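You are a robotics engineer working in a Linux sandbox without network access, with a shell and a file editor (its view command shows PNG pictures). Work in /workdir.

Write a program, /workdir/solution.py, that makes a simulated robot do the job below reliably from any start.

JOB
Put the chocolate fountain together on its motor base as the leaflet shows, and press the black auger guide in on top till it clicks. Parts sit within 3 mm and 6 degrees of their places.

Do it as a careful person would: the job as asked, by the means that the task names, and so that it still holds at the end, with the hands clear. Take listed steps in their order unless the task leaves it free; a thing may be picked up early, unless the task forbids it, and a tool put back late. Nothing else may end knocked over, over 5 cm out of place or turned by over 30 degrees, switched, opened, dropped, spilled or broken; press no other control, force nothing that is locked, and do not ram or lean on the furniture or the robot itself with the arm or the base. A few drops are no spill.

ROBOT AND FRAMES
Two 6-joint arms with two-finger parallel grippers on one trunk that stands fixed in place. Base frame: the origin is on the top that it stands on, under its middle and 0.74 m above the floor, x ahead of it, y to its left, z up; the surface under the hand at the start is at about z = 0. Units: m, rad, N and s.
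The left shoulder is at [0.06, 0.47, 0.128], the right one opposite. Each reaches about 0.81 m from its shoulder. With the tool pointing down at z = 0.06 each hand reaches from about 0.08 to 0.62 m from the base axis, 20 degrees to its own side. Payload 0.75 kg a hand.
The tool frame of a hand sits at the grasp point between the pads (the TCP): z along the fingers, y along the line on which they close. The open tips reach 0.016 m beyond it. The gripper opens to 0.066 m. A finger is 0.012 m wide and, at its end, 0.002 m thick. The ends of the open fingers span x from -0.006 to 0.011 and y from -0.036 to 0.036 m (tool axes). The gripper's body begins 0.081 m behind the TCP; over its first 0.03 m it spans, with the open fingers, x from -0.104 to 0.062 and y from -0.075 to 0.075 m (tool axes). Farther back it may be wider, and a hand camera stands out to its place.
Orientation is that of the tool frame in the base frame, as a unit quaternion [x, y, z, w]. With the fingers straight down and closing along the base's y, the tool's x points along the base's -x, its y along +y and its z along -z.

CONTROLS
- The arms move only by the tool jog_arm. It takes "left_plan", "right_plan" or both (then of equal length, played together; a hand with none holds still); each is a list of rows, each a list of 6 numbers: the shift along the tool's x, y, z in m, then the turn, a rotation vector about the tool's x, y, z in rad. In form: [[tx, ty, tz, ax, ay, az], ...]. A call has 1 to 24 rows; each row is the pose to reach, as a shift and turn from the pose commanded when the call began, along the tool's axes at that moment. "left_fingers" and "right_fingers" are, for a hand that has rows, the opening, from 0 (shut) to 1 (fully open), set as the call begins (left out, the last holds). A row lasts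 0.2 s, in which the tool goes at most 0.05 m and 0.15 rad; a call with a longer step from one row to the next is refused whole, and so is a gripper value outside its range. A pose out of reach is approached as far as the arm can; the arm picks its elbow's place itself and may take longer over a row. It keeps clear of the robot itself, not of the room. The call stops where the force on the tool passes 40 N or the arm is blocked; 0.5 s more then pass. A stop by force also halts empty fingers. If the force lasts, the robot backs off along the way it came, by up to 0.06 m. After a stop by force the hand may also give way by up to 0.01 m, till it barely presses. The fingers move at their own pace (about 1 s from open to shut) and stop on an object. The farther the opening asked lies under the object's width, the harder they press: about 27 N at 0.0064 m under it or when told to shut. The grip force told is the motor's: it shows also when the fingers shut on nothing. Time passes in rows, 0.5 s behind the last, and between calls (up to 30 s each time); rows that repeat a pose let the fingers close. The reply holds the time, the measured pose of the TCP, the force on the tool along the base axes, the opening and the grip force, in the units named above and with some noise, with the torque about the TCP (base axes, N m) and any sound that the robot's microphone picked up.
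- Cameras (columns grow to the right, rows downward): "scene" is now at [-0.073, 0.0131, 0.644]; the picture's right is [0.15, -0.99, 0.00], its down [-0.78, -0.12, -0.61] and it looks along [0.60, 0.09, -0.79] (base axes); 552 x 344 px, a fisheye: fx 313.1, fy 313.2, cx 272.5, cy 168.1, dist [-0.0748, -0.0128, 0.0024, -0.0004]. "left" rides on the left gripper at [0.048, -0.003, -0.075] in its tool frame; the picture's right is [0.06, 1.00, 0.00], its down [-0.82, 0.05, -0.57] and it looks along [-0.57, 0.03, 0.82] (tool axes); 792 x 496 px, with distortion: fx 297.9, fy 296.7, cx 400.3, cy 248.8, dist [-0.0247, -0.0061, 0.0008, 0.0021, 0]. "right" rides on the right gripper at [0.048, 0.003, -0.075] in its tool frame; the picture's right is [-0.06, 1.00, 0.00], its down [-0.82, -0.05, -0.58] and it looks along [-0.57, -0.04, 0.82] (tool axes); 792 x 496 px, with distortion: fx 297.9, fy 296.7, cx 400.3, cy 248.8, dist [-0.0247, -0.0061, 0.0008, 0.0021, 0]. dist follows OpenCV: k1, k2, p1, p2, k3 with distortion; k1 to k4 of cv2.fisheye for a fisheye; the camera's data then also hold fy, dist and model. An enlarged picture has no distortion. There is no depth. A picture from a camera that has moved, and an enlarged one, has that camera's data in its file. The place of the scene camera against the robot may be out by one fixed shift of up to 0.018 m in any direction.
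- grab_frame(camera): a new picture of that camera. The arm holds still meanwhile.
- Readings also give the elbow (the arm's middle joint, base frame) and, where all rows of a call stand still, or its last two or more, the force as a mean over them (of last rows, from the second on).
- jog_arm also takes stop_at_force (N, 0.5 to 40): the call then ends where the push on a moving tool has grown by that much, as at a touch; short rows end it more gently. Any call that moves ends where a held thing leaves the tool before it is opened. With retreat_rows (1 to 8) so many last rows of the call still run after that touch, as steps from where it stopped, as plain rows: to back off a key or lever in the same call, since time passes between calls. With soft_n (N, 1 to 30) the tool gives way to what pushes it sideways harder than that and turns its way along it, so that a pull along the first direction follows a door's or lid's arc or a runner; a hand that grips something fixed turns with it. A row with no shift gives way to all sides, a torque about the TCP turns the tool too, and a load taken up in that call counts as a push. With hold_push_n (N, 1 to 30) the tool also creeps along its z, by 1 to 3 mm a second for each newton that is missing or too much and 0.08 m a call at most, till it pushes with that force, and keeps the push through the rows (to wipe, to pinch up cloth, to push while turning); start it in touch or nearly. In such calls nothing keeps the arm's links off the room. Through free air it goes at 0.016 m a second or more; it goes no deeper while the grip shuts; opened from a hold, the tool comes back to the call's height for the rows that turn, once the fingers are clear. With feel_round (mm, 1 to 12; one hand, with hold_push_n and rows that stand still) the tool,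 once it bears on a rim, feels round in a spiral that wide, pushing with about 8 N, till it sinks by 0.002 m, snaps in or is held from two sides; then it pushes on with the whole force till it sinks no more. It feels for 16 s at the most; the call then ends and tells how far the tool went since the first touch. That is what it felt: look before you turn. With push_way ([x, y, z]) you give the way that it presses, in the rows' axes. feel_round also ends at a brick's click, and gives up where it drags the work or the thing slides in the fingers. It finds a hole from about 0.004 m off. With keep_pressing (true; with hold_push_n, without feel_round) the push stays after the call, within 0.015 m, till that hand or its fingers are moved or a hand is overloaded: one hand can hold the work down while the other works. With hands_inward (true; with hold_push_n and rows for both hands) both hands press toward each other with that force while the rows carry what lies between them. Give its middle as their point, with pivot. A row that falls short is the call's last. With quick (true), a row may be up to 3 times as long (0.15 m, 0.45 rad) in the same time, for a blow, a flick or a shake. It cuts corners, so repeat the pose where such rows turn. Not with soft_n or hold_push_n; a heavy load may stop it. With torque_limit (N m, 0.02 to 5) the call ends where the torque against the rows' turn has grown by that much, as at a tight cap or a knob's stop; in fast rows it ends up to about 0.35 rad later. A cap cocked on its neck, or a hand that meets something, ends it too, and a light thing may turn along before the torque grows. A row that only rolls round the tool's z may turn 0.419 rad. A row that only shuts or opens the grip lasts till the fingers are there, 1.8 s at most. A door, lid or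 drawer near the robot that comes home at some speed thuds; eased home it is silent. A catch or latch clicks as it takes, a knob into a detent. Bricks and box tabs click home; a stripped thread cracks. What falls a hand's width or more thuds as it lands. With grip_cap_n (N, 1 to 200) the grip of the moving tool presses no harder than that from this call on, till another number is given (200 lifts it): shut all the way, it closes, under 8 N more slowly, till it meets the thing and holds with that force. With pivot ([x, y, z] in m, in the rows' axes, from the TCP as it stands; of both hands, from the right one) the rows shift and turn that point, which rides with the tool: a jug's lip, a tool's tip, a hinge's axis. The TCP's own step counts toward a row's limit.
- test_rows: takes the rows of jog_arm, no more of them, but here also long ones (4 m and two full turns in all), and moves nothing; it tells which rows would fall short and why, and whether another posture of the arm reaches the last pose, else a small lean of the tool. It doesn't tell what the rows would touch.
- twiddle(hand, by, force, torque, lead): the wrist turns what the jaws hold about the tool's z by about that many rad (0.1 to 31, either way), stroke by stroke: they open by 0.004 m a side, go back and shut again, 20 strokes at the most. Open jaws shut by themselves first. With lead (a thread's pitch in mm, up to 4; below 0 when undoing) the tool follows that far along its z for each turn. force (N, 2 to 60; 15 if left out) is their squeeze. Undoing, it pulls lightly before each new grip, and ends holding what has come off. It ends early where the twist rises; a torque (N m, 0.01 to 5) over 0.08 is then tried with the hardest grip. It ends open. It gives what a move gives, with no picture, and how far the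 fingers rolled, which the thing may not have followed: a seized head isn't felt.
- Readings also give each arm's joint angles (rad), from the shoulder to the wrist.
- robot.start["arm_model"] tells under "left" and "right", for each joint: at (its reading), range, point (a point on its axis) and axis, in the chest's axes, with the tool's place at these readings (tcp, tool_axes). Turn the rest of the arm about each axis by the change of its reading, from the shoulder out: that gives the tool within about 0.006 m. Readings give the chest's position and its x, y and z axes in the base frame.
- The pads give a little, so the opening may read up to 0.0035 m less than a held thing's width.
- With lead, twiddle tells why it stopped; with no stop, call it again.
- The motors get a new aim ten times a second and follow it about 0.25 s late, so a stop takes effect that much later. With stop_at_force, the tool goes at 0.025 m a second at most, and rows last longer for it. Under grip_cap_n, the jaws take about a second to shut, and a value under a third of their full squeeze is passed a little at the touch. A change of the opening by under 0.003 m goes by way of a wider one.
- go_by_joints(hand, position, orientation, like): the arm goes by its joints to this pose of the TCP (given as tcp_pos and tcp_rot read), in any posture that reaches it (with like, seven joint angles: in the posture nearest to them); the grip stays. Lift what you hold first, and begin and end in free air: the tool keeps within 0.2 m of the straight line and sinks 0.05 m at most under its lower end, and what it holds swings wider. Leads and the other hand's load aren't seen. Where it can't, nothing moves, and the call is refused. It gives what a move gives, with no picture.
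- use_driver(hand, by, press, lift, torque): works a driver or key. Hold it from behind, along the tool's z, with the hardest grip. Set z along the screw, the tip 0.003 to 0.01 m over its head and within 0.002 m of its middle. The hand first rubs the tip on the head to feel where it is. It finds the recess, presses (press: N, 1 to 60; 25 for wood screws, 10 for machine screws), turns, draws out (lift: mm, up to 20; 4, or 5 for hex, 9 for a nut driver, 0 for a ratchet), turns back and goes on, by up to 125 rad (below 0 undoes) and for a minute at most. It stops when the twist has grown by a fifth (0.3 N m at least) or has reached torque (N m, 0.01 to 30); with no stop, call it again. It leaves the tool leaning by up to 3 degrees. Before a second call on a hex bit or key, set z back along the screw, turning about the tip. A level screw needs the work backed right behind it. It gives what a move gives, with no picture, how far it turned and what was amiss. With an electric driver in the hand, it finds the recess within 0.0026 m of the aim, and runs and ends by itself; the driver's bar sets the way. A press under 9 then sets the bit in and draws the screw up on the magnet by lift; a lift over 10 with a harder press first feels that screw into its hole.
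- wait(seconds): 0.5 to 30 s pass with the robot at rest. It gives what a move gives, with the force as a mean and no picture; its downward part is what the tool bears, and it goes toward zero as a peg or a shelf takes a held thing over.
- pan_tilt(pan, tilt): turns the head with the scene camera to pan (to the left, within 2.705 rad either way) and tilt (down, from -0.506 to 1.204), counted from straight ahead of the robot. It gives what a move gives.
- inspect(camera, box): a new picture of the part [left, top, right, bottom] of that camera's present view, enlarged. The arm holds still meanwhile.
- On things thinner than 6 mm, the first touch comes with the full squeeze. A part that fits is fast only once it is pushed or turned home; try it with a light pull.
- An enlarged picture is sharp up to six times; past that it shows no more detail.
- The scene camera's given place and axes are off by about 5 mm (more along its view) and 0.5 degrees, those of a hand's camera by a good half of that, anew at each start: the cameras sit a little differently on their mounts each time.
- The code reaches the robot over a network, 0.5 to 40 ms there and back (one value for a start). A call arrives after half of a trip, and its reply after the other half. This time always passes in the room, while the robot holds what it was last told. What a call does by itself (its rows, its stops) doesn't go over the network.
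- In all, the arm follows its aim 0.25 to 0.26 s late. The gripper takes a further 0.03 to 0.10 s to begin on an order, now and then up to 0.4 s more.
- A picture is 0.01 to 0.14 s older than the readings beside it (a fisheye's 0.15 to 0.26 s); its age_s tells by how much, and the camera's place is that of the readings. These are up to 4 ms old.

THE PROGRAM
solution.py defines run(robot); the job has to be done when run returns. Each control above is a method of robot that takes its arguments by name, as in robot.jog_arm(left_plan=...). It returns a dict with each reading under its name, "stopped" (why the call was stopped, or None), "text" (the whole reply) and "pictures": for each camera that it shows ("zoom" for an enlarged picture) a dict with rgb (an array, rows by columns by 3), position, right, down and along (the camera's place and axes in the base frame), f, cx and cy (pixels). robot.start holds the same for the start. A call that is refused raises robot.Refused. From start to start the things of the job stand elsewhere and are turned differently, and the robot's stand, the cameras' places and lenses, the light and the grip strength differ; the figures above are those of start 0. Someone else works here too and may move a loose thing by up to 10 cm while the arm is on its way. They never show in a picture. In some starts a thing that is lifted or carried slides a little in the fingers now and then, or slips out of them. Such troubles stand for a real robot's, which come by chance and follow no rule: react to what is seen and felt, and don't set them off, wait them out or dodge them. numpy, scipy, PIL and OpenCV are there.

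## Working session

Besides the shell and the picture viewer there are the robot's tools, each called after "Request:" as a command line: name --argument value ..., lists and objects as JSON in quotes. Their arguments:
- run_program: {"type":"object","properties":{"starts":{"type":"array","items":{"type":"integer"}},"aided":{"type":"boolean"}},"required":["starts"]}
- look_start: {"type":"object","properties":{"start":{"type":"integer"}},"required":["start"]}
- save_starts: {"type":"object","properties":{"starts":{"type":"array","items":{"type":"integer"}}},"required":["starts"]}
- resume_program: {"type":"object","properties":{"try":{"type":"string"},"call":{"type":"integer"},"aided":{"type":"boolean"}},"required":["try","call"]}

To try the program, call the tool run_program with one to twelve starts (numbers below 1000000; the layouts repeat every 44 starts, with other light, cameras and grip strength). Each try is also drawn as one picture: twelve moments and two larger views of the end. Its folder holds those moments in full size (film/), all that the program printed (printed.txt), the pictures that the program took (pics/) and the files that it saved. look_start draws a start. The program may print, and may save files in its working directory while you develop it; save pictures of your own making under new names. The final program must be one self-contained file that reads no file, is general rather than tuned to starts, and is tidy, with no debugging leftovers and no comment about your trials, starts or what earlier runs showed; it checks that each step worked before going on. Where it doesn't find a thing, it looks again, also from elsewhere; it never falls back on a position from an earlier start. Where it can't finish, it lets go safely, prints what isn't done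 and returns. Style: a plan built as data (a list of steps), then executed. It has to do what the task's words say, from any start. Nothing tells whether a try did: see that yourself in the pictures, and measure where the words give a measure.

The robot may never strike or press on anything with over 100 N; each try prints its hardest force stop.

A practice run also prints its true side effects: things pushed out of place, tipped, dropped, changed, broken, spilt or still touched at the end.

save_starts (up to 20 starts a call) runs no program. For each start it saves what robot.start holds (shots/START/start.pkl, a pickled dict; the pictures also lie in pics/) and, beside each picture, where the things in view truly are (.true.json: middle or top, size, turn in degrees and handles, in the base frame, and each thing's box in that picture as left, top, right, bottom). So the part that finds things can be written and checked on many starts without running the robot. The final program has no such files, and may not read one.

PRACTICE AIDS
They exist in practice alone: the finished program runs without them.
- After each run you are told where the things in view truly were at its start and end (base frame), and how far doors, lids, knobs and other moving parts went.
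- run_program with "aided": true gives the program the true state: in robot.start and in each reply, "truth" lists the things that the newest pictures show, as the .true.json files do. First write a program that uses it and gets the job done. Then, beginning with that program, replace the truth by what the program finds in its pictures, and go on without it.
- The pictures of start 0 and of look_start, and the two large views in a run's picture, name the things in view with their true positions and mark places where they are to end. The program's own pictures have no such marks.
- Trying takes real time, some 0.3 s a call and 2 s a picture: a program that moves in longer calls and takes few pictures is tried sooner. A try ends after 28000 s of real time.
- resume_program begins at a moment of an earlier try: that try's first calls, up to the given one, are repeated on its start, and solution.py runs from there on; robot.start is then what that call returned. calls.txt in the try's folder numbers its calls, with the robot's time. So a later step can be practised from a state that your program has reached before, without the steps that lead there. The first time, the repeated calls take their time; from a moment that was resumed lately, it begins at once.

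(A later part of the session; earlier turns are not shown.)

```bash
cd /workdir && sed -n 1,480p solution.py
```

```text
"""Puts the chocolate fountain together on its motor base and clicks the auger guide in.

PLAN lists the steps in the leaflet's order. Each part is found by fitting its outline to the edges in the cameras'
pictures, gripped under the eye of the hand's camera, lined up over the tower with all three cameras and lowered with a
light push. With the hands clear it is then checked in its seat. A step that goes wrong is begun anew, with empty hands
and a new look at the table.
"""

import contextlib
import itertools
import re
from collections import namedtuple

import cv2
import numpy as np
from scipy.spatial import ConvexHull
from scipy.spatial.transform import Rotation

# ---------------------------------------------------------------- the plan

BASE = "motor base"
STAND = "auger stand"

# host, seat: the part from which this one's place is reckoned, and its height above that.
# entry: how far above its seat it is lined up before it goes on.
# grip, top: the height at which it is held, and that at which this hold ends.
# lean, most_lean: how far the hand should and may lean with it.
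# stepped: whether it has a shoulder just below its hold, which the corners of leaning fingers have to stay above.
# click: whether it is pressed in till it clicks. pinch: whether it is held by its rim instead, to be turned over.
Step = namedtuple("Step", "part host seat entry grip top lean most_lean stepped click pinch", defaults=[False] * 3)
PLAN = [
    Step("basin", BASE, 0.0620, 0.034, 0.0120, 0.0176, 0.2, 0.45),
    Step("auger", BASE, 0.0740, 0.022, 0.1345, 0.1440, 0.7, 1.15, stepped=True),
    Step("column", "basin", 0.0042, 0.134, 0.1220, 0.1335, 0.3, 1.15),
    Step("large tier", "column", 0.0409, 0.056, 0.0275, 0.0330, 0.2, 0.85),
    Step("medium tier", "column", 0.0669, 0.053, 0.0275, 0.0330, 0.2, 0.85),
    Step("small tier", "column", 0.0929, 0.042, 0.0275, 0.0330, 0.2, 0.85),
    Step("crown", "column", 0.1340, 0.018, 0.0155, 0.0210, 0.2, 0.85),
    Step("auger guide", "column", 0.1404, 0.014, 0.0220, 0.0320, 0.1, 0.60, click=True),
]


# ---------------------------------------------------------------- geometry

UP = np.array([0.0, 0.0, 1.0])


def unit(v):
    return v / np.maximum(np.linalg.norm(v, axis=-1, keepdims=True), 1e-12)


def turn(rotvec):
    return Rotation.from_rotvec(rotvec).as_matrix()


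def turn_between(a, b):
    """Rotation vector of the shortest turn from direction a to direction b."""
    cross = np.cross(a, b)
    return unit(cross) * np.arctan2(np.linalg.norm(cross), a @ b)


def about(axis, angle):
    """Rotation matrices about the x, y or z axis (0, 1, 2), one for each angle."""
    R = np.zeros(np.shape(angle) + (3, 3))
    i, j = (axis + 1) % 3, (axis + 2) % 3
    R[..., axis, axis] = 1
    R[..., i, i] = R[..., j, j] = np.cos(angle)
    R[..., j, i], R[..., i, j] = np.sin(angle), -np.sin(angle)
    return R


def rotation_vector(R):
    return Rotation.from_matrix(R).as_rotvec()


def pose(position, rotation=np.eye(3)):
    out = np.zeros(np.shape(position)[:-1] + (4, 4))
    out[..., :3, 3], out[..., :3, :3], out[..., 3, 3] = position, rotation, 1
    return out


def inverse(T):
    return np.linalg.inv(T)


def apply(T, points):
    return np.asarray(points) @ T[:3, :3].T + T[:3, 3]


def grid(x, y, z, step):
    """Shifts that fill a box of these half sizes."""
    ticks = [np.arange(-(half // step), half // step + 0.5) * step for half in (x, y, z)]
    return np.stack(np.meshgrid(*ticks), -1).reshape(-1, 3)


def nudged(T, step):
    """T shifted by step[:3] and turned about its origin by step[3:], in the outer frame's axes."""
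    return pose(T[:3, 3] + step[:3], turn(step[3:]) @ T[:3, :3])


def difference(T, goal):
    """The step that nudges T onto the goal."""
    return np.r_[goal[:3, 3] - T[:3, 3], rotation_vector(goal[:3, :3] @ T[:3, :3].T)]


def circle(count):
    """So many level unit vectors, all round."""
    return about(2, np.arange(count) * 2 * np.pi / count)[:, :, 0]


def raised(T, height):
    return pose(UP * height) @ T


def along(T, height):
    """The point at this height on T's axis."""
    return T[:3, 3] + T[:3, 2] * height


def standing(T):
    return T[2, 2] > 0.9


def tilt_of(T):
    return np.arctan2(np.hypot(*T[:2, 2]), T[2, 2])


def lying(T):
    return abs(T[2, 2]) < 0.9


def way_to(T, goal):
    """The step that brings T's origin and z axis onto those of the goal."""
    return np.r_[goal[:3, 3] - T[:3, 3], turn_between(T[:3, 2], goal[:3, 2])]


# ---------------------------------------------------------------- shapes


class Shape:
    """A body of revolution, given in mm: its section, its sharp circles and its outlined walls.

    falls: the tilts at which it can come to rest when it has fallen over.
    rights: the tilts at which it can be let go on the table to end up standing.
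    brim: the radius, height and slant (rad) of a wall by which it can be pinched when it is upside down."""

    spins = (0.0,)

    def __init__(self, section, circles, walls=(), falls=(), rights=(), brim=None):
        self.section = self.corners = np.array(section, float) / 1000
        self.circles = np.array(circles, float).reshape(-1, 2) / 1000
        self.walls = np.array(walls, float).reshape(-1, 4) / 1000
        self.falls, self.rights = falls, rights
        self.brim = brim and (brim[0] / 1000, brim[1] / 1000, brim[2])
        self.radius, self.height = self.section.max(axis=0)
        self.hull = [(r, z) for r, z in self.section if (self.section >= (r, z)).all(axis=1).sum() == 1]

    def span(self, T):
        """The heights of the shape's lowest and highest point at the pose T."""
        middle, half = T[2, 3] + self.corners[:, 1] * T[2, 2], self.corners[:, 0] * np.hypot(*T[:2, 2])
        return (middle - half).min(), (middle + half).max()

    def resting(self, turns):
        """For each of the turns, the pose in which the shape touches the table with its middle above the origin."""
        return np.array([raised(T, -self.span(T)[0]) for T in pose(-turns[:, :, 2] * self.height / 2, turns)])

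    def cover(self, T):
        """Upright cylinders (x, y, radius, top) that cover the shape at the pose T."""
        if standing(T):
            return [(*T[:2, 3], radius, T[2, 3] + top) for radius, top in self.hull]
        return [(*along(T, z)[:2], self.radius, self.span(T)[1]) for z in np.linspace(0, self.height, 8)]

    def edges(self, eye, spacing):
        """Points and tangents of the lines that may show from eye, in the shape's frame."""
        points, tangents = [], []
        for r, z in self.circles:
            a = np.linspace(0, 2 * np.pi, int(np.clip(2 * np.pi * r / spacing, 16, 160)), endpoint=False)
            points.append(np.c_[r * np.cos(a), r * np.sin(a), np.full_like(a, z)])
            tangents.append(np.c_[-np.sin(a), np.cos(a), 0 * a])
        bearing, away = np.arctan2(eye[1], eye[0]), max(np.hypot(eye[0], eye[1]), 1e-6)
        for r0, z0, r1, z1 in self.walls:
            cosine = (r0 + (r1 - r0) * (eye[2] - z0) / (z1 - z0)) / away
            if abs(cosine) < 1:
                count = int(np.clip(abs(z1 - z0) / spacing, 2, 40))
                t = (np.arange(count)[:, None] + 0.5) / count
                for a in bearing + np.arccos(cosine) * np.array([-1, 1]):
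                    low, high = (np.array([r * np.cos(a), r * np.sin(a), z]) for r, z in ((r0, z0), (r1, z1)))
                    points.append(low + t * (high - low))
                    tangents.append(np.tile(unit(high - low), (count, 1)))
        return np.vstack(points), np.vstack(tangents)

    def hides(self, points, eye):
        """Which of the points, in the shape's frame, lie behind its surface as seen from eye."""
        ray = unit(eye - points)
        x, y, z = (points + 0.0012 * ray).T[:, :, None]
        dx, dy, dz = ray.T[:, :, None]
        (r0, z0), (r1, z1) = self.section[:-1].T, self.section[1:].T
        z1 = np.where(abs(z1 - z0) < 1e-6, z0 + 1e-6, z1)
        slope = (r1 - r0) / (z1 - z0)
        r, dr = r0 + slope * (z - z0), slope * dz
        a, b, c = dx * dx + dy * dy - dr * dr, x * dx + y * dy - r * dr, x * x + y * y - r * r
        disc = b * b - a * c
        hidden = np.zeros(len(points), bool)
        for sign in (-1, 1):
            t = (-b + sign * np.sqrt(np.maximum(disc, 0))) / np.where(abs(a) < 1e-12, 1e-12, a)
            share = (z + t * dz - z0) / (z1 - z0)
            hidden |= ((disc > 0) & (t > 0) & (share >= 0) & (share <= 1)).any(axis=1)
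        return hidden


class Screw(Shape):
    """A shaft with a right-handed flight, given in mm by its radius, ends, pitch and thickness."""

    spins = tuple(np.arange(16) * np.pi / 8)

    def __init__(self, section, circles, walls, flight):
        super().__init__(section, circles, walls, falls=[np.pi / 2])
        self.radius, self.low, self.high, self.pitch, self.thickness = np.array(flight) / 1000
        self.corners = np.vstack([self.section, (self.radius, self.low), (self.radius, self.high)])
        self.hull = [(self.radius, self.high), (0.005, self.height)]

    def edges(self, eye, spacing):
        rise = self.pitch / (2 * np.pi)
        a = np.arange(0, (self.high - self.low) / rise, np.clip(spacing / self.radius, 0.08, 0.4))
        rim = np.c_[self.radius * np.cos(a), self.radius * np.sin(a), self.low + rise * a]
        course = unit(np.c_[-rim[:, 1], rim[:, 0], np.full_like(a, rise)])
        points, tangents = super().edges(eye, spacing)
        half = UP * self.thickness / 2
        return np.vstack([points, rim + half, rim - half]), np.vstack([tangents, course, course])

    def hides(self, points, eye):
        ray = unit(eye - points)
        level = np.maximum((ray[:, :2] ** 2).sum(1), 1e-6)
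        middle = -(points[:, :2] * ray[:, :2]).sum(1) / level
        half = np.sqrt(np.maximum(middle ** 2 + (self.radius ** 2 - (points[:, :2] ** 2).sum(1)) / level, 0))
        t = np.linspace(np.maximum(middle - half, 0), np.maximum(middle + half, 0), 12, axis=1)
        x, y, z = np.moveaxis(points[:, None] + t[..., None] * ray[:, None], 2, 0)
        sheet = np.floor((z - self.low) / self.pitch - np.unwrap(np.arctan2(y, x)) / (2 * np.pi))
        crossed = (np.diff(sheet) != 0) & (z[:, 1:] > self.low) & (z[:, :-1] < self.high)
        return crossed.any(axis=1) | super().hides(points, eye)


class Stack:
    """Several shapes, each at its pose in one frame, taken as one body."""

    def __init__(self, members):
        self.members = members
        self.height = max(T[2, 3] + shape.height for shape, T in members)
        self.radius = max(shape.radius for shape, _ in members)

    def edges(self, eye, spacing):
        found = [(T, *shape.edges(apply(inverse(T), eye), spacing)) for shape, T in self.members]
        return np.vstack([apply(T, p) for T, p, _ in found]), np.vstack([t @ T[:3, :3].T for T, _, t in found])

    def hides(self, points, eye):
        return hidden_by(self.members, points, eye)


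class Fingertips:
    """The outline of the open fingers' ends as the hand's own camera sees it, in the tool frame."""

    height = 0.0
    lines = np.array([[(-1.3, 33, 15), (-10, 35, -14)], [(-2.2, 33, 15.1), (8.3, 33, 15.1)],
                      [(8.2, 35, 15), (15.7, 43, -14)]]) / 1000

    def edges(self, eye, spacing):
        lines = np.vstack([self.lines, self.lines * (1, -1, 1)])
        ways = lines[:, 1:] - lines[:, :1]
        points = lines[:, :1] + np.linspace(0.12, 0.88, 12)[:, None] * ways
        return points.reshape(-1, 3), np.repeat(unit(ways[:, 0]), 12, axis=0)

    def hides(self, points, eye):
        return np.zeros(len(points), bool)


class Balls:
    """A body made of balls (x, y, z, radius) that may stand in a camera's way."""

    def __init__(self, balls):
        self.balls = balls

    def hides(self, points, eye):
        centres, radii = self.balls[..., None, :, :3] - eye, self.balls[..., None, :, 3]
        depth = (unit(points - eye)[:, None] * centres).sum(-1)
        distance = np.linalg.norm(centres, axis=-1)
        in_front = (depth > 0) & (depth < np.linalg.norm(points - eye, axis=1)[:, None])
        return (in_front & (distance ** 2 - depth ** 2 < radii ** 2) & (distance > 2 * radii)).any(axis=-1)


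def hidden_by(bodies, points, eye):
    """Which points are hidden from eye by any of the (shape, pose) pairs."""
    hidden = np.zeros(len(points), bool)
    for shape, T in bodies:
        back = inverse(T)
        hidden[~hidden] = shape.hides(apply(back, points[~hidden]), apply(back, eye))
    return hidden


# ---------------------------------------------------------------- pictures

# An outline with fewer points than this in view may lie on edges by chance, and counts for less.
FEWEST = 30


def camera_pose(picture):
    axes = Rotation.from_matrix(np.array([picture[k] for k in ("right", "down", "along")]).T)
    return pose(picture["position"], axes.as_matrix())


def joined(pictures, f):
    """One picture of focal length f made of enlarged pictures from one camera."""
    corners = [(np.array([(0, 0), p["rgb"].shape[1::-1]]) - (p["cx"], p["cy"])) * f / p["f"] for p in pictures]
    low, high = np.vstack(corners).min(0), np.vstack(corners).max(0)
    size = tuple(int(n) for n in high - low)
    total, weight = np.zeros(size[::-1] + (3,), np.float32), np.full(size[::-1], 1e-6, np.float32)
    for picture, (corner, _) in zip(pictures, corners):
        rgb, scale = picture["rgb"].astype(np.float32), f / picture["f"]
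        warp = np.c_[np.eye(2) * scale, corner - low]
        fade = np.outer(np.hanning(rgb.shape[0]), np.hanning(rgb.shape[1])).astype(np.float32) + 1e-3
        share = cv2.warpAffine(fade, warp, size)
        total += cv2.warpAffine(cv2.GaussianBlur(rgb, (0, 0), 0.4 / scale), warp, size) * share[..., None]
        weight += share
    return dict(pictures[0], rgb=total / weight[..., None], f=f, cx=-low[0], cy=-low[1])


class View:
    """An enlarged picture with its camera's pose and its edges."""

    def __init__(self, picture, camera):
        self.rgb = rgb = picture["rgb"]
        self.f, self.cx, self.cy = picture["f"], picture["cx"], picture["cy"]
        self.camera = camera
        self.anchor, self.doubt = camera[:3, 3], np.zeros((6, 6))
        self.height, self.width = rgb.shape[:2]
        tone = cv2.GaussianBlur(np.log(rgb.astype(np.float32) + 30), (0, 0), 0.8)
        gx, gy = (cv2.Sobel(tone, cv2.CV_32F, *order, scale=0.125) for order in ((1, 0), (0, 1)))
        self.tensor = np.dstack([(gx * gx).mean(2), (gy * gy).mean(2), (gx * gy).mean(2)])
        self.noise = max(2.5 * float(np.sqrt(np.median(self.tensor[rgb.any(axis=2), :2].sum(1)))), 0.006)
        self.fields = {}

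    def project(self, points):
        local = (points - self.camera[:3, 3]) @ self.camera[:3, :3]
        return local[..., :2] / np.maximum(local[..., 2:], 1e-3) * self.f + (self.cx, self.cy)

    def inside(self, pixels, margin):
        return ((pixels >= margin) & (pixels <= (self.width - 1 - margin, self.height - 1 - margin))).all(-1)

    def pixel_size(self, point):
        return max((point - self.camera[:3, 3]) @ self.camera[:3, 2], 0.02) / self.f

    def strength(self, gradient):
        return gradient ** 2 / (gradient ** 2 + self.noise ** 2)

    def field(self, blur):
        """The thinned edges as doubled-angle vectors, spread over blur pixels."""
        blur = round(float(blur) * 2) / 2
        if 0 not in self.fields:
            xx, yy, xy = np.moveaxis(self.tensor, 2, 0)
            size = np.sqrt(np.hypot(xx - yy, 2 * xy))
            angle = np.arctan2(2 * xy, xx - yy)
            u, v = np.meshgrid(np.arange(self.width, dtype=np.float32), np.arange(self.height, dtype=np.float32))
            du, dv = np.cos(angle / 2), np.sin(angle / 2)
            ridge = ((size >= cv2.remap(size, u + du, v + dv, cv2.INTER_LINEAR))
                     & (size > cv2.remap(size, u - du, v - dv, cv2.INTER_LINEAR)))
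            self.fields[0] = np.dstack([np.cos(angle), np.sin(angle)]) * (ridge * self.strength(size))[..., None]
        if blur not in self.fields:
            spread = cv2.GaussianBlur(self.fields[0], (0, 0), blur) * np.float32(2.5 * blur)
            self.fields[blur] = spread / np.maximum(1, np.linalg.norm(spread, axis=2, keepdims=True))
        return self.fields[blur]

    def forget(self, edges):
        """Leave those edges out of later searches that are in the field of an earlier view from the same place."""
        self.fields = {0: self.fields[0] * ((self.fields[0] * edges).sum(axis=2, keepdims=True) < 0.15)}

    def crossings(self, pixels, normals, reach):
        """Along each normal: the offsets of edges that run the same way, and their strengths."""
        steps = np.arange(-np.ceil(reach) - 1, np.ceil(reach) + 1.1, 0.5)
        at = (pixels[:, None] + steps[:, None] * normals[:, None]).astype(np.float32)
        xx, yy, xy = np.moveaxis(cv2.remap(self.tensor, at[..., 0], at[..., 1], cv2.INTER_CUBIC), 2, 0)
        nx, ny = normals.T[:, :, None]
        square = np.maximum(xx * nx * nx + yy * ny * ny + 2 * xy * nx * ny, 0)
        size, agree = np.sqrt(square), np.clip(square / np.maximum(xx + yy, 1e-12), 0, 1)
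        before, here, after = size[:, :-2], size[:, 1:-1], size[:, 2:]
        shift = 0.25 * (after - before) / np.maximum(2 * here - before - after, 1e-9)
        peak = (here > before) & (here >= after)
        return steps[1:-1] + shift * peak, peak * self.strength(here) * agree[:, 1:-1] ** 6


def outline(view, shape, T, others=(), spacing=5, margin=3):
    """World points and picture normals of the shape's edges that show, so many pixels within the view."""
    eye = view.camera[:3, 3]
    own_eye = apply(inverse(T), eye)
    points, tangents = shape.edges(own_eye, spacing * view.pixel_size(along(T, shape.height / 2)))
    keep = ~shape.hides(points, own_eye)
    points, tangents = apply(T, points[keep]), tangents[keep] @ T[:3, :3].T
    keep = view.inside(view.project(points), margin) & ~hidden_by(others, points, eye)
    points, tangents = points[keep], tangents[keep]
    course = unit(view.project(points + 1e-4 * tangents) - view.project(points))
    return points, np.c_[-course[:, 1], course[:, 0]]


def match(view, points, normals, shifts, blur):
    """Mean agreement of the picture's edges with an outline, for each shift of it."""
    field = view.field(max(1.0, blur))
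    doubled = np.c_[normals[:, 0] ** 2 - normals[:, 1] ** 2, 2 * normals[:, 0] * normals[:, 1]].astype(np.float32)
    own = ((points - view.camera[:3, 3]) @ view.camera[:3, :3]).astype(np.float32)
    moves = (shifts @ view.camera[:3, :3]).astype(np.float32)
    scores = []
    for block in np.array_split(moves, len(moves) // 4000 + 1):
        x, y, z = (block[:, k, None] + own[:, k] for k in range(3))
        z = np.float32(view.f) / np.maximum(z, np.float32(0.01))
        found = cv2.remap(field, x * z + np.float32(view.cx), y * z + np.float32(view.cy), cv2.INTER_LINEAR)
        scores.append(found.reshape(len(block), -1) @ doubled.ravel())
    return np.concatenate(scores) / max(len(points), FEWEST)


# score: the share of the outline that lies on edges, from 0 to 1. spread: the pose's covariance. count: points used.
Fit = namedtuple("Fit", "pose score spread count")
SURE, PLAIN, SEEN, FAINT = 0.54, 0.5, 0.42, 0.33
FREE = (0.01, 0.01, 0.01, 0.06, 0.06, 0.2)


def refine(views, shape, T, sigma, others=(), reach=0.002, prior=None):
    """Fit the shape's pose to the edges of the views. sigma: how far it may lie from the prior pose."""
    prior = T if prior is None else prior
    stiffness = np.diag(1 / np.asarray(sigma, float) ** 2)
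    normal, score, count = stiffness, 0.0, 0
    for width in (1.0, 0.45, 0.2):
        sets = []
        for view in views:
            points, normals = outline(view, shape, T, others)
            if len(points) < 6:
                continue
            pixels = view.project(points)
            arms = points - T[:3, 3]
            ways = [np.broadcast_to(e, arms.shape) for e in np.eye(3)] + [np.cross(e, arms) for e in np.eye(3)]
            slopes = np.array([((view.project(points + 1e-5 * w) - pixels) * normals).sum(1) for w in ways]).T * 1e5
            span = max(width * reach / view.pixel_size(points.mean(0)), 2.0)
            sets.append((slopes, span, *view.crossings(pixels, normals, 1.3 * span)))
        if not sets:
            return Fit(T, 0.0, np.linalg.inv(stiffness), 0)
        off, step = difference(T, prior), np.zeros(6)
        for tight in (0.55, 0.55, 0.45, 0.45, 0.35, 0.35):
            normal, pull, score, count = stiffness.copy(), stiffness @ off, 0.0, 0
            for slopes, span, offsets, strengths in sets:
                scale = max(tight * span, 0.8)
                miss = offsets - (slopes @ step)[:, None]
                belief = strengths * np.exp(-0.5 * (miss / scale) ** 2)
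                total = belief.sum(1) + 1e-9
                weight = total / (total + 0.3) / (3 * scale) ** 2
                normal += slopes.T @ (slopes * weight[:, None])
                pull += slopes.T @ (weight * (belief * offsets).sum(1) / total)
                score += (strengths * np.exp(-0.5 * (miss / 1.2) ** 2)).max(1).sum()
                count += len(slopes)
            step = np.linalg.solve(normal, pull)
        T = nudged(T, step)
    return Fit(T, score / max(count, FEWEST), np.linalg.inv(normal), count)


def peaks(views, shape, T, shifts, step, others, margin=3):
    """The two shifts of T at which the shape's outline agrees best with the views, as (score, pose)."""
    scores = np.zeros(len(shifts))
    for view in views:
        size = view.pixel_size(along(T, shape.height / 2))
        points, normals = outline(view, shape, T, others, max(7, step / size), margin)
        if len(points) >= 6:
            some = np.linspace(0, len(points) - 1, min(len(points), 130)).astype(int)
            scores += match(view, points[some], normals[some], shifts, 0.55 * step / size)
    found = []
    for _ in range(2):
        best = scores.argmax()
        found.append((scores[best], pose(T[:3, 3] + shifts[best], T[:3, :3])))
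        scores[np.linalg.norm(shifts - shifts[best], axis=1) < 2.5 * step] = -1
    return found


def best_fit(views, shape, candidates, sigma, others, reach, count):
    """Refine the most promising (score, pose) candidates and keep the best of them."""
    starts = [T for _, T in sorted(candidates, key=lambda candidate: -candidate[0])[:count]]
    fits = [refine(views, shape, T, sigma, others, reach) for T in starts]
```

```bash
cd /workdir && sed -n 481,960p solution.py
```

```text
    best = int(np.argmax([fit.score for fit in fits]))
    return refine(views, shape, fits[best].pose, sigma, others, 0.001, starts[best])


def seek(views, shape, starts, half, sigma, others=()):
    """The best fit of the shape within a box of these half sizes around any of the starting poses."""
    step = max(max(half) / 9, 0.0007)
    shifts = grid(*half, step)
    candidates = [peak for T in starts for peak in peaks(views, shape, T, shifts, step, others)]
    return best_fit(views, shape, candidates, sigma, others, step + 0.001, 2 + len(starts) // 3)


def blend(views, shape, T, prior, sigma, others):
    """Fit the shape near T in each view alone, and weigh the fits by how sure each of them and its camera is."""
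    normal = np.diag(1 / np.square(sigma))
    pull, score, count = normal @ difference(T, prior), 0.0, 0
    for view in views:
        fit = refine([view], shape, T, FREE, others, 0.004)
        if fit.score > FAINT and fit.count >= 50:
            lever = np.eye(6)
            lever[:3, 3:] = np.cross(T[:3, 3] - view.anchor, np.eye(3))
            depth = np.r_[T[:3, 3] - view.camera[:3, 3], 0, 0, 0] * 0.012
            weight = np.linalg.inv(4 * (fit.spread + lever @ view.doubt @ lever.T) + np.outer(depth, depth)
                                   + np.diag(np.repeat([0.0003, 0.003], 3) ** 2))
            normal, pull = normal + weight, pull + weight @ difference(T, fit.pose)
            score, count = max(score, fit.score), count + fit.count
    return Fit(nudged(T, np.linalg.solve(normal, pull)), score, np.linalg.inv(normal), count)


# ---------------------------------------------------------------- the parts


def tier_shape(rim, bore, brim):
    """A dome with a collar on top."""
    collar = bore + 3.1
    dome = [(collar + (rim - collar) * s, z) for s, z in ((1, 0.5), (0.85, 7), (0.62, 14), (0.35, 18.5), (0, 20))]
    return Shape([(rim, 0)] + dome + [(collar, 33), (bore, 33), (bore, 16.7), (rim - 2, 0), (rim, 0)],
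                 [(bore, 33), (collar, 33), (bore, 16.7), (collar, 20), (rim, 0.1)],
                 falls=[np.pi], rights=[0.8, 0.95, 1.1], brim=brim)


def column_shape(radii, ledges, bore):
    """A tube that narrows at each of its ledges."""
    heights = [0] + ledges
    section = [(r, z) for r, low, high in zip(radii, heights, ledges) for z in (low, high)]
    return Shape([(bore, 0)] + section + [(bore, ledges[-1]), (bore, 0)], section + [(bore, ledges[-1])],
                 [(r, low + 1, r, high - 1) for r, low, high in zip(radii, heights, ledges)], falls=[1.63],
                 rights=[0.0])


SHAPES = {
    BASE: Shape([(0, 0), (73, 0), (73, 10.5), (60.1, 61.8), (7.6, 62), (7.6, 73), (6.6, 74), (4, 74), (4, 92), (0, 92)],
                [(73, 0), (72.8, 10.5), (60.1, 61.8), (7.6, 62), (6.6, 74), (3.3, 92)],
                [(72.5, 11.5, 60.3, 61), (7.6, 62, 7.6, 72.5), (4, 74.5, 4, 91)]),
    "basin": Shape([(8.35, 0), (60, 0), (90.4, 15.4), (99, 39), (101, 40), (101, 42), (96.5, 42), (87, 18), (60, 5),
                    (31.3, 4.8), (31.3, 17.6), (29.3, 17.6), (29.3, 4.2), (8.35, 4.2), (8.35, 0)],
                   [(101, 42), (101, 40), (96.5, 42), (90.4, 15.4), (31.3, 17.6), (29.3, 17.6), (31.3, 4.8),
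                    (8.35, 4.2), (8.35, 1.8)]),
    "auger": Screw([(0, 0), (7.5, 0), (7.5, 24), (5, 28), (5, 128), (3, 128), (3, 140), (2, 142), (0, 142)],
                   [(7.5, 0), (5, 128), (3, 128), (2, 142)], [(7.5, 0, 7.5, 24), (5, 29, 5, 128), (3, 128, 3, 140)],
                   (14.25, 6, 122, 29, 2.5)),
    STAND: Shape([(0, 0), (35, 0), (35, 11), (34, 12), (0, 12)], [(35, 0), (34.8, 10.7)], [(35, 1, 35, 10)]),
    "column": column_shape([28, 25.4, 22.8, 20.1, 17.1], [57.6, 83.6, 109.6, 133.5, 148], 15),
    "large tier": tier_shape(72, 25.65, (64.5, 6, 0.75)),
    "medium tier": tier_shape(58, 23.1, (52.2, 6, 0.6)),
    "small tier": tier_shape(45, 20.5, (37, 12, 0.62)),
    "crown": Shape([(17.9, 0), (22, 0), (22, 5), (28.5, 11.4), (29, 21), (27.4, 21), (26.6, 13.8), (17.9, 9),
                    (17.9, 0)],
                   [(29, 21), (27.4, 21), (28.5, 11.4), (26.6, 13.8), (17.9, 9), (17.9, 0), (22, 0), (22, 5)],
                   [(28.5, 12, 29, 21), (22, 0, 22, 5)], falls=[np.pi], rights=[1.15, 1.3]),
    "auger guide": Shape([(0, 0), (14.1, 0), (14.1, 7.6), (17, 7.6), (17, 10.6), (8.7, 12.5), (8.7, 32), (7, 34),
                          (0, 34)],
                         [(14.1, 0), (17, 7.6), (17, 10.6), (8.7, 12.5), (8.35, 32.4)],
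                         [(8.7, 14, 8.7, 32), (14.1, 1, 14.1, 7.6)], falls=[1.94, np.pi], rights=[0.3, 0.55]),
}


# ---------------------------------------------------------------- arms

JOINTS = [0, 1, 3, 4, 5, 6]
OPEN_GAP = 0.066
LEAST_KNEE, LEAST_WRIST_BEND = 0.38, 0.22
PADS = np.array([0.003, 0.0, 0.010])
FINGER_BALLS = np.array([(3, 3, 9, 6), (3, 5, -3, 9), (3, 8, -20, 13), (-10, 12, -42, 13), (15, 12, -42, 13),
                         (-15, 14, -63, 15), (20, 14, -63, 15)]) / 1000
BODY_BALLS = np.array([(49, 0, -78, 15), (-85, -12, -122, 32), (-85, 12, -122, 32), (0, 0, -145, 36), (0, 0, -200, 40)]
                      + [(x, y, -100, 23) for x in (-13, 13) for y in (-58, -20, 20, 58)]) / 1000
LINK_RADII = [0.052] + [0.035] * 9
FINGERS = slice(0, 2 * len(FINGER_BALLS))
HAND = slice(0, FINGERS.stop + len(BODY_BALLS))
UPPER_ARM = slice(-5, None)


def tool_axes(heading, lean):
    """The tool pointing down, leaning toward the heading, its fingers closing level."""
    return about(2, heading) @ about(1, np.pi - lean)


class Linkage:
    """An arm's kinematics: waist, shoulder, elbow and a roll-pitch-roll wrist. All of it works on arrays."""

    def __init__(self, model, chest):
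        points = np.array(model["point"])
        self.shoulder = points[1] + chest
        self.signs = np.ones(6)
        self.signs[[0, 3, 5]] = np.sign(model["axis"][0][2])
        upper = points[3] - points[1]
        self.upper = np.linalg.norm(upper)
        self.fore = np.linalg.norm(points[5] - points[3])
        self.hand = np.linalg.norm(model["tcp"] - points[5])
        waist = self.signs[0] * model["at"][0]
        self.bend = np.arctan2(upper[:2] @ (np.cos(waist), np.sin(waist)), upper[2]) - model["at"][1]
        self.limits = np.array(model["range"])[JOINTS].T + [[0.12], [-0.12]]
        self.limits[0, [2, 4]] = self.bend + LEAST_KNEE, LEAST_WRIST_BEND

    def links(self, q):
        """The upper arm's corner, the elbow, the wrist and the tool's pose."""
        q = np.moveaxis(q, -1, 0)
        waist = about(2, q[0])
        corner = self.shoulder + waist @ about(1, q[1]) @ UP * self.upper * np.cos(self.bend)
        elbow = self.shoulder + waist @ about(1, q[1] + self.bend) @ UP * self.upper
        forearm = waist @ about(1, q[1] + q[2])
        wrist = elbow + forearm @ UP * self.fore
        R = forearm @ about(2, q[3]) @ about(1, q[4]) @ about(2, q[5])
        return corner, elbow, wrist, pose(wrist + R @ UP * self.hand, R)

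    def tool(self, q):
        return self.links(q)[3]

    def solve(self, T):
        """Joint angles for tool poses; NaN where out of reach."""
        x, y, z = np.moveaxis(T[..., :3, 3] - T[..., :3, 2] * self.hand - self.shoulder, -1, 0)
        cosine = (x * x + y * y + z * z - self.upper ** 2 - self.fore ** 2) / (2 * self.upper * self.fore)
        knee = np.arccos(np.where(abs(cosine) < 1, cosine, np.nan))
        rise = np.arctan2(np.hypot(x, y), z) - np.arctan2(self.fore * np.sin(knee), self.upper + self.fore * cosine)
        waist = np.arctan2(y, x)
        W = about(1, -rise - knee) @ about(2, -waist) @ T[..., :3, :3]
        roll = np.arctan2(W[..., 1, 2], W[..., 0, 2])
        W = about(2, -roll) @ W
        return np.stack([waist, rise - self.bend, knee + self.bend, roll, np.arctan2(W[..., 0, 2], W[..., 2, 2]),
                         np.arctan2(W[..., 1, 0], W[..., 1, 1])], -1)

    def jacobian(self, q, point=(0, 0, 0)):
        """How a point of the tool shifts and turns with each joint."""
        T, moved = self.tool(q), self.tool(q + 1e-5 * np.eye(6))
        shifts = (moved - T)[:, :3] @ np.r_[point, 1]
        return np.c_[shifts, rotation_vector(moved[:, :3, :3] @ T[:3, :3].T)].T * 1e5

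    def balls(self, q, gap=OPEN_GAP):
        """Balls (x, y, z, radius) that cover the fingers, the hand's body, the forearm and the upper arm."""
        corner, elbow, wrist, T = self.links(q)
        finger = FINGER_BALLS + (0, gap / 2, 0, 0)
        hand = np.vstack([finger, finger * (1, -1, 1, 1), BODY_BALLS])
        centres = [hand[:, :3] @ np.swapaxes(T[..., :3, :3], -1, -2) + T[..., None, :3, 3]]
        for low, high in ((wrist, elbow), (self.shoulder + 0 * corner, corner)):
            centres.append(low[..., None, :] + np.linspace(0.2, 1, 5)[:, None] * (high - low)[..., None, :])
        centres = np.concatenate(centres, -2)
        radii = np.broadcast_to(np.r_[hand[:, 3], LINK_RADII][:, None], centres.shape[:-1] + (1,))
        return np.concatenate([centres, radii], -1)

    def bearing(self, point):
        return np.arctan2(point[1] - self.shoulder[1], point[0] - self.shoulder[0])


class Trouble(Exception):
    """Something went wrong that a new try may mend."""


def divided(corners, counts):
    """A joint path with each of its legs cut into so many pieces."""
    legs = [np.linspace(a, b, count, endpoint=False) for a, b, count in zip(corners, corners[1:], counts)]
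    return np.vstack(legs + [corners[-1]])


class Arm:
    """One arm: its readings, what the cameras have shown of their errors, and its moves."""

    STIFFNESS = np.array([80, 230, 240, 27, 74, 27])
    ERROR_SIZE = np.array([0.02, 0.015, 0.015, 0.05, 0.03, 0.05, 0.008, 0.008])
    ERROR_DRIFT = np.array([0.002, 0.005, 0.005, 0.015, 0.01, 0.01, 0.001, 0.001])

    def __init__(self, robot, side):
        self.robot, self.side = robot, side
        model, chest = robot.start["arm_model"][side], np.array(robot.start["chest position"])
        self.nominal, self.linkage = Linkage(model, chest), Linkage(model, chest)
        self.offsets = np.zeros(6)
        self.doubt = np.diag(self.ERROR_SIZE ** 2)
        self.slack = np.array([0.003, 0.007, 0.006, 0.004, 0.002, 0.003])
        self.lag = np.zeros(6)
        self.clicked, self.least_gap = False, np.inf
        self.read(robot.start)
        self.aim = self.corrected_at = self.q
        self.mount = inverse(self.nominal.tool(self.q)) @ camera_pose(robot.start["pictures"][side])
        self.mount_error = np.eye(4)

    def read(self, reply):
        """Take the joint angles from a reply, refined by the finer reading of the tool's pose."""
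        def reading(name):
            return np.array(reply[f"{self.side}_{name}"])

        q = reading("joint angles")[JOINTS] * self.nominal.signs
        T = self.nominal.tool(q)
        R = Rotation.from_quat(reading("tcp_rot")).as_matrix()
        miss = difference(T, pose(reading("tcp_pos"), R))
        weights = np.repeat([20.0, 1.0], 3)
        J = self.nominal.jacobian(q) * weights[:, None]
        self.q = q + np.linalg.solve(J.T @ J + np.eye(6), J.T @ (miss * weights))
        self.gap, self.force = float(reading("finger_gap")), reading("ft_force")
        self.clicked |= bool(re.search(r"heard.*(snap|click)", reply["text"]))
        if "left the tool" in (reply.get("stopped") or ""):
            self.least_gap = np.inf

    @property
    def holds(self):
        """Whether the fingers still have what they shut on."""
        return self.gap > self.least_gap

    @property
    def joints(self):
        return self.q + self.offsets

    @property
    def lead(self):
        """How far the motors' aim has to lie above the arm to bear its weight."""
        return np.clip(self.aim - self.q - self.lag, -0.05, 0.05)

    @property
    def tool(self):
        return self.linkage.tool(self.joints)

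    def balls(self):
        return self.linkage.balls(self.joints, self.gap)

    def true_camera(self, given):
        """The best knowledge of the hand camera's pose, from the pose that its picture gives."""
        return self.tool @ inverse(self.mount_error) @ inverse(self.nominal.tool(self.q)) @ given

    def correct(self, local, true, noise):
        """Learn the arm's errors from the true origin and axis of a frame given in the tool's frame."""
        travel = min(1.0, 0.1 + np.linalg.norm(self.q - self.corrected_at))
        self.doubt = self.doubt + np.diag((travel * self.ERROR_DRIFT) ** 2)
        self.corrected_at = self.q
        J = np.c_[self.linkage.jacobian(self.joints, local[:3, 3])[:5], np.eye(5, 2)]
        gain = self.doubt @ J.T @ np.linalg.inv(J @ self.doubt @ J.T + np.diag(np.square(noise)))
        change = gain @ way_to(self.tool @ local, true)[:5]
        self.doubt = self.doubt - gain @ J @ self.doubt
        self.offsets = self.offsets + change[:6]
        self.linkage.shoulder = self.linkage.shoulder + np.r_[change[6:], 0]

    def jog(self, rows, fingers=None, **options):
        options[f"{self.side}_plan"] = np.asarray(rows, float).tolist()
        if fingers is not None:
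            options[f"{self.side}_fingers"], self.least_gap = fingers, np.inf
        reply = self.robot.jog_arm(**options)
        self.read(reply)
        return reply

    def set_gap(self, gap):
        self.jog(np.zeros((2, 6)), min(gap / OPEN_GAP, 1.0))

    def shut(self, thin):
        """Shut the fingers on a part. The opening doesn't tell whether they have a thin one."""
        self.set_gap(0.0)
        self.least_gap = -np.inf if thin else max(self.gap - 0.008, 0.0015)

    def aim_at(self, q):
        """Give the motors a known aim close to where they are."""
        T, like = self.nominal.tool(q), np.zeros(7)
        like[JOINTS] = q * self.nominal.signs
        self.aim, self.lag = q, np.zeros(6)
        try:
            self.read(self.robot.go_by_joints(hand=self.side, position=T[:3, 3].tolist(), like=like.tolist(),
                                              orientation=Rotation.from_matrix(T[:3, :3]).as_quat().tolist()))
        except self.robot.Refused:
            self.jog(np.zeros((1, 6)))

    def strides(self, path):
        """The length of each leg of a joint path, in rows at travelling speed."""
        T = self.linkage.tool(path)
        turns = rotation_vector(T[1:, :3, :3] @ np.swapaxes(T[:-1, :3, :3], 1, 2))
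        return np.max([np.linalg.norm(np.diff(T[:, :3, 3], axis=0), axis=1) / 0.035,
                       np.linalg.norm(turns, axis=1) / 0.095, abs(np.diff(path, axis=0)).max(1) / 0.15], axis=0)

    def paced(self, path, speed):
        """The joint path from here, cut into rows that go at this share of the travelling speed."""
        dense = divided([self.joints, *path], [30] * len(path))
        rows = np.r_[0, np.cumsum(self.strides(dense))] / speed
        marks = np.linspace(0, rows[-1], int(rows[-1]) + 2)[1:]
        return np.array([np.interp(marks, rows, joint) for joint in dense.T]).T

    def go(self, path, speed=1.0):
        """Go along a joint path, taking up the slack of each joint that turns back."""
        aims, last, lead = [self.aim], self.joints, self.lead
        for q in self.paced(path, speed):
            moving = abs(q - last) > 2e-4
            self.lag, last = np.where(moving, np.sign(q - last) * self.slack, self.lag), np.where(moving, q, last)
            aims.append(q - self.offsets + lead + self.lag)
        self.play(aims + [aims[-1]] * (1 + min(2, len(aims) // 3)), lead)

    def play(self, aims, lead):
        """Give the motors one aim after the other. Where the arm is stopped, it stays there with this lead."""
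        aims = divided(aims, (self.strides(np.array(aims)) / 1.3).astype(int) + 1)
        poses = self.nominal.tool(aims)
        for first in range(0, len(poses) - 1, 24):
            rows = inverse(poses[first]) @ poses[first + 1:first + 25]
            reply = self.jog(np.c_[rows[:, :3, 3], rotation_vector(rows[:, :3, :3])])
            self.aim = aims[first + len(rows)]
            if reply["stopped"] or "out of reach" in reply["text"] or abs(self.aim - self.q).max() > 0.3:
                self.aim_at(self.q + lead)
                raise Trouble(f"the {self.side} arm didn't get there: {reply['stopped'] or 'it fell short'}")

    def path_through(self, local, goals):
        """A joint path that takes a frame on the tool straight through the origins and axes of the goals."""
        q, path = self.joints, []
        weights = np.array([1, 1, 1, 0.15, 0.15, 0.03])
        for goal in goals:
            start = self.linkage.tool(q) @ local
            way = way_to(start, goal)
            count = int(np.linalg.norm(way * weights) / 0.01) + 1
            for aim in [nudged(start, way * k / count) for k in range(1, count + 1)]:
                for _ in range(3):
                    J = self.linkage.jacobian(q, local[:3, 3]) * weights[:, None]
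                    miss = way_to(self.linkage.tool(q) @ local, aim) * weights
                    q = q + np.linalg.solve(J.T @ J + 0.008 ** 2 * np.eye(6), J.T @ miss)
                path.append(q)
        return path

    def gauge(self):
        """Measure each joint's slack under the present load, by a small swing up and back."""
        swing = np.array([0.012, 0.016, 0.016, 0.016, -0.016, 0.016])
        self.aim_at(self.aim)
        for _ in range(2):
            self.go([self.joints - swing], 0.15)
            before = self.q
            self.go([self.joints + swing], 0.15)
            short = 1 - (self.q - before) / swing
            self.slack = np.clip(self.slack + short * abs(swing) / 2, 0.001, 0.03)
            self.lag = np.sign(swing) * self.slack
            if short.max() < 0.75:
                break

    def land(self, local, goal):
        """Back off a little and come down on the goal. The joints then trail their aims alike each time."""
        above, target = (self.path_through(local, [raised(goal, height)])[-1] for height in (0.007, 0.0))
        run = target - above
        way = np.where(abs(run) > 0.002, np.sign(run), np.where(self.lag < 0, -1, 1))
        start = target - way * np.maximum(abs(run), 0.005)
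        self.go([start, target], 0.12)

    def bring(self, local, goal, tolerance=0.002, speed=0.35):
        """Take a frame on the tool straight to the goal through free air."""
        if np.linalg.norm(way_to(self.tool @ local, goal)[:3]) > 0.005:
            self.go(self.path_through(local, [goal]), speed)
        for attempt in range(4):
            miss = np.linalg.norm(way_to(self.tool @ local, goal)[:3] * (1, 1, 0.5))
            if miss < tolerance:
                return
            if attempt > 1 and miss > 0.006:
                raise Trouble(f"something is in the {self.side} hand's way")
            self.land(local, goal)

    def shed(self):
        """Let go of a pinched rim. It then rests on the lower finger, which draws back and dips till it slides off."""
        lead = self.lead
        self.jog(np.outer([1, 2, 3, 4, 4], (0, 0, -0.009, 0, 0, 0)), 1.0)
        self.aim_at(self.q + lead)
        back = unit(self.tool[:3, 2] * (-1, -1, 0))
        dipped = nudged(self.tool, np.r_[0.035 * back - 0.032 * UP, 1.3 * np.cross(back, UP)])
        self.go(self.path_through(np.eye(4), [dipped, pose(0.03 * back) @ dipped]), 0.3)

    def press(self, force, seconds, **options):
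        """Creep straight down till the tool pushes with this force, then ease off."""
        lower = self.path_through(np.eye(4), [raised(self.tool, -0.005)])[-1] - self.joints + self.aim
        way = unit((inverse(self.nominal.tool(self.aim)) @ self.nominal.tool(lower))[:3, 3])
        lead = self.lead
        self.jog(np.zeros((round(seconds / 0.2), 6)), hold_push_n=force, push_way=way.tolist(), **options)
        self.aim_at(self.q + lead)

    def press_to_click(self, forces):
        """Bear straight down on what the tool rests on, harder and harder till it clicks, then ease off."""
        rest, lead, start = self.aim - self.lag, self.lead, self.tool @ pose(PADS)
        give = -self.linkage.jacobian(self.joints, PADS)[2] / self.STIFFNESS
        for force in forces:
            aside = np.linalg.norm(way_to(start, self.tool @ pose(PADS))[:2])
            if self.clicked or aside > 0.004:
                break
            aim = rest + give * force + np.clip(give * force, -self.slack, self.slack)
            self.play(divided([self.aim, aim, aim], (2, 2)), lead)
        self.aim_at(self.q + lead)


# ---------------------------------------------------------------- keeping clear

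LEANS = np.arange(-8, 9) * 0.14
ROLLS = np.arange(-2, 3) * 0.2
HEADINGS = np.arange(-12, 12) * np.pi / 12
CLUTTER_HEIGHT = 0.065
SIDE_LIMIT = 0.575
# The head's mast leans back from the origin. Cylinders (x, y, radius, top) for it and the room that the arms leave it.
MAST = np.array([(0.015 - 0.435 * height, 0, 0.052, height + 0.02) for height in np.arange(0.04, 0.4, 0.04)])


class Room:
    """What an arm has to keep clear of: upright cylinders, the other arm, and whatever surrounds the work area."""

    def __init__(self, cylinders, fence, other_arm):
        self.cylinders = np.array(cylinders, float)
        self.fence = fence
        self.other_arm = other_arm

    def beyond(self, points):
        """How far the points lie outside the work area, and how far of that is away from the robot."""
        outside = points[..., :2] @ self.fence[:, :2].T + self.fence[:, 2]
        return outside.max(-1), outside[..., self.fence[:, 0] > 0.7].max(-1, initial=-1)

    def gaps(self, points, width=0.0, skip=None):
        """The distance from points, or level discs of this radius, to the nearest thing."""
        x, y, z = np.moveaxis(points[..., None, :3], -1, 0)
        cx, cy, radius, top = self.cylinders.T
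        gaps = np.hypot(np.maximum(np.hypot(x - cx, y - cy) - radius - width, 0), np.maximum(z - top, 0))
        if skip is not None:
            gaps = np.where(skip, 1.0, gaps)
        outside, ahead = self.beyond(points)
        clutter = np.clip(CLUTTER_HEIGHT + 1.5 * (ahead + width - 0.02), CLUTTER_HEIGHT, 0.27)
        around = np.hypot(np.maximum(0.04 - outside - width, 0), np.maximum(points[..., 2] - clutter, 0))
        return np.min([gaps.min(-1), around, SIDE_LIMIT - abs(points[..., 1]) - width], axis=0)

    def clearances(self, linkage, q, gap=OPEN_GAP):
        """The room around each of the arm's balls. The fingers may touch what stands in line with the pads."""
        balls = linkage.balls(q, gap)
        pads = linkage.tool(q)[..., :2, :] @ np.r_[PADS, 1]
        skip = np.zeros(balls.shape[:-1] + (len(self.cylinders),), bool)
        skip[..., FINGERS, :] = np.linalg.norm(pads[..., None, None, :] - self.cylinders[:, :2], axis=-1) < 0.012
        skip[..., UPPER_ARM, :] = np.linalg.norm(self.cylinders[:, :2] - linkage.shoulder[:2], axis=1) < 0.03
        room = np.minimum(self.gaps(balls, skip=skip), balls[..., 2] + 0.005)
        room[..., HAND] = np.minimum(room[..., HAND], ball_gaps(balls[..., HAND, :], balls[..., UPPER_ARM, :]) - 0.01)
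        return np.minimum(room, ball_gaps(balls, self.other_arm) - 0.01) - balls[..., 3]

    def postures(self, linkage, tools, way, gap, sights=()):
        """The cost of coming down onto each of the tool poses by way of these shifts, and the joints at their start.

        sights: pairs of points and an eye from which the arm shouldn't hide them."""
        shifts = divided([*way, np.zeros(3)], [2] * len(way))
        q, (low, high) = linkage.solve(pose(shifts) @ tools[..., None, :, :]), linkage.limits
        usable = ((q > low) & (q < high)).all((-2, -1)) & (abs(np.diff(q, axis=-2)).max((-2, -1)) < 0.7)
        cost, good = np.full(usable.shape, np.inf), q[usable]
        if len(good):
            room = self.clearances(linkage, good, gap).min((1, 2))
            _, _, elbow, _, wrist, _ = good.min(1).T
            cost[usable] = (0.4 * good[:, -1, 3] ** 2 + 0.2 * good[:, -1, 5] ** 2
                            + shortfall(wrist, 0.5) + shortfall(elbow - linkage.bend, 0.75)
                            + np.where(room > 0.004, 1.5 * shortfall(room, 0.025), np.inf))
            for points, eye in sights:
                cost[usable] += 2 * Balls(linkage.balls(good[:, -1], gap / 2)).hides(points, eye).mean(1) ** 2
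        return cost, q[..., 0, :]

    def route(self, linkage, start, goal, gap=OPEN_GAP, load=None):
        """The shortest clear joint path among some simple ones. load: the held part's frame and shape."""
        def room(q):
            around = self.clearances(linkage, q, gap)
            if load is None:
                return around
            T, shape = linkage.tool(q) @ load[0], load[1]
            axis = T[:, None, :3, 3] + T[:, None, :3, 2] * np.linspace(0, shape.height, 3)[:, None]
            below = axis - UP * shape.radius * np.hypot(T[:, 0, 2], T[:, 1, 2])[:, None, None]
            others = ball_gaps(axis, self.other_arm), ball_gaps(axis, linkage.balls(q)[:, UPPER_ARM])
            return np.c_[around, self.gaps(below, shape.radius), below[..., 2], np.minimum(*others) - shape.radius,
                         0.1 * (T[:, 2, 2] - 0.5)]

        def lifted(q, shoulder, elbow):
            pitch = q[4] + (q[1] + q[2] - shoulder - elbow) * np.cos(q[3])
            return np.clip([q[0], shoulder, elbow, q[3], pitch, q[5]], *linkage.limits)

        def length(path):
            return (abs(np.diff(path, axis=0)) * (1, 1, 1, 0.5, 0.5, 0.5)).max(1).sum()

        def clear(path):
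            legs = (np.linspace(a, b, int(length([a, b]) / 0.04) + 2) for a, b in zip(path, path[1:]))
            return all((room(leg) >= needed).all() for leg in legs)
```

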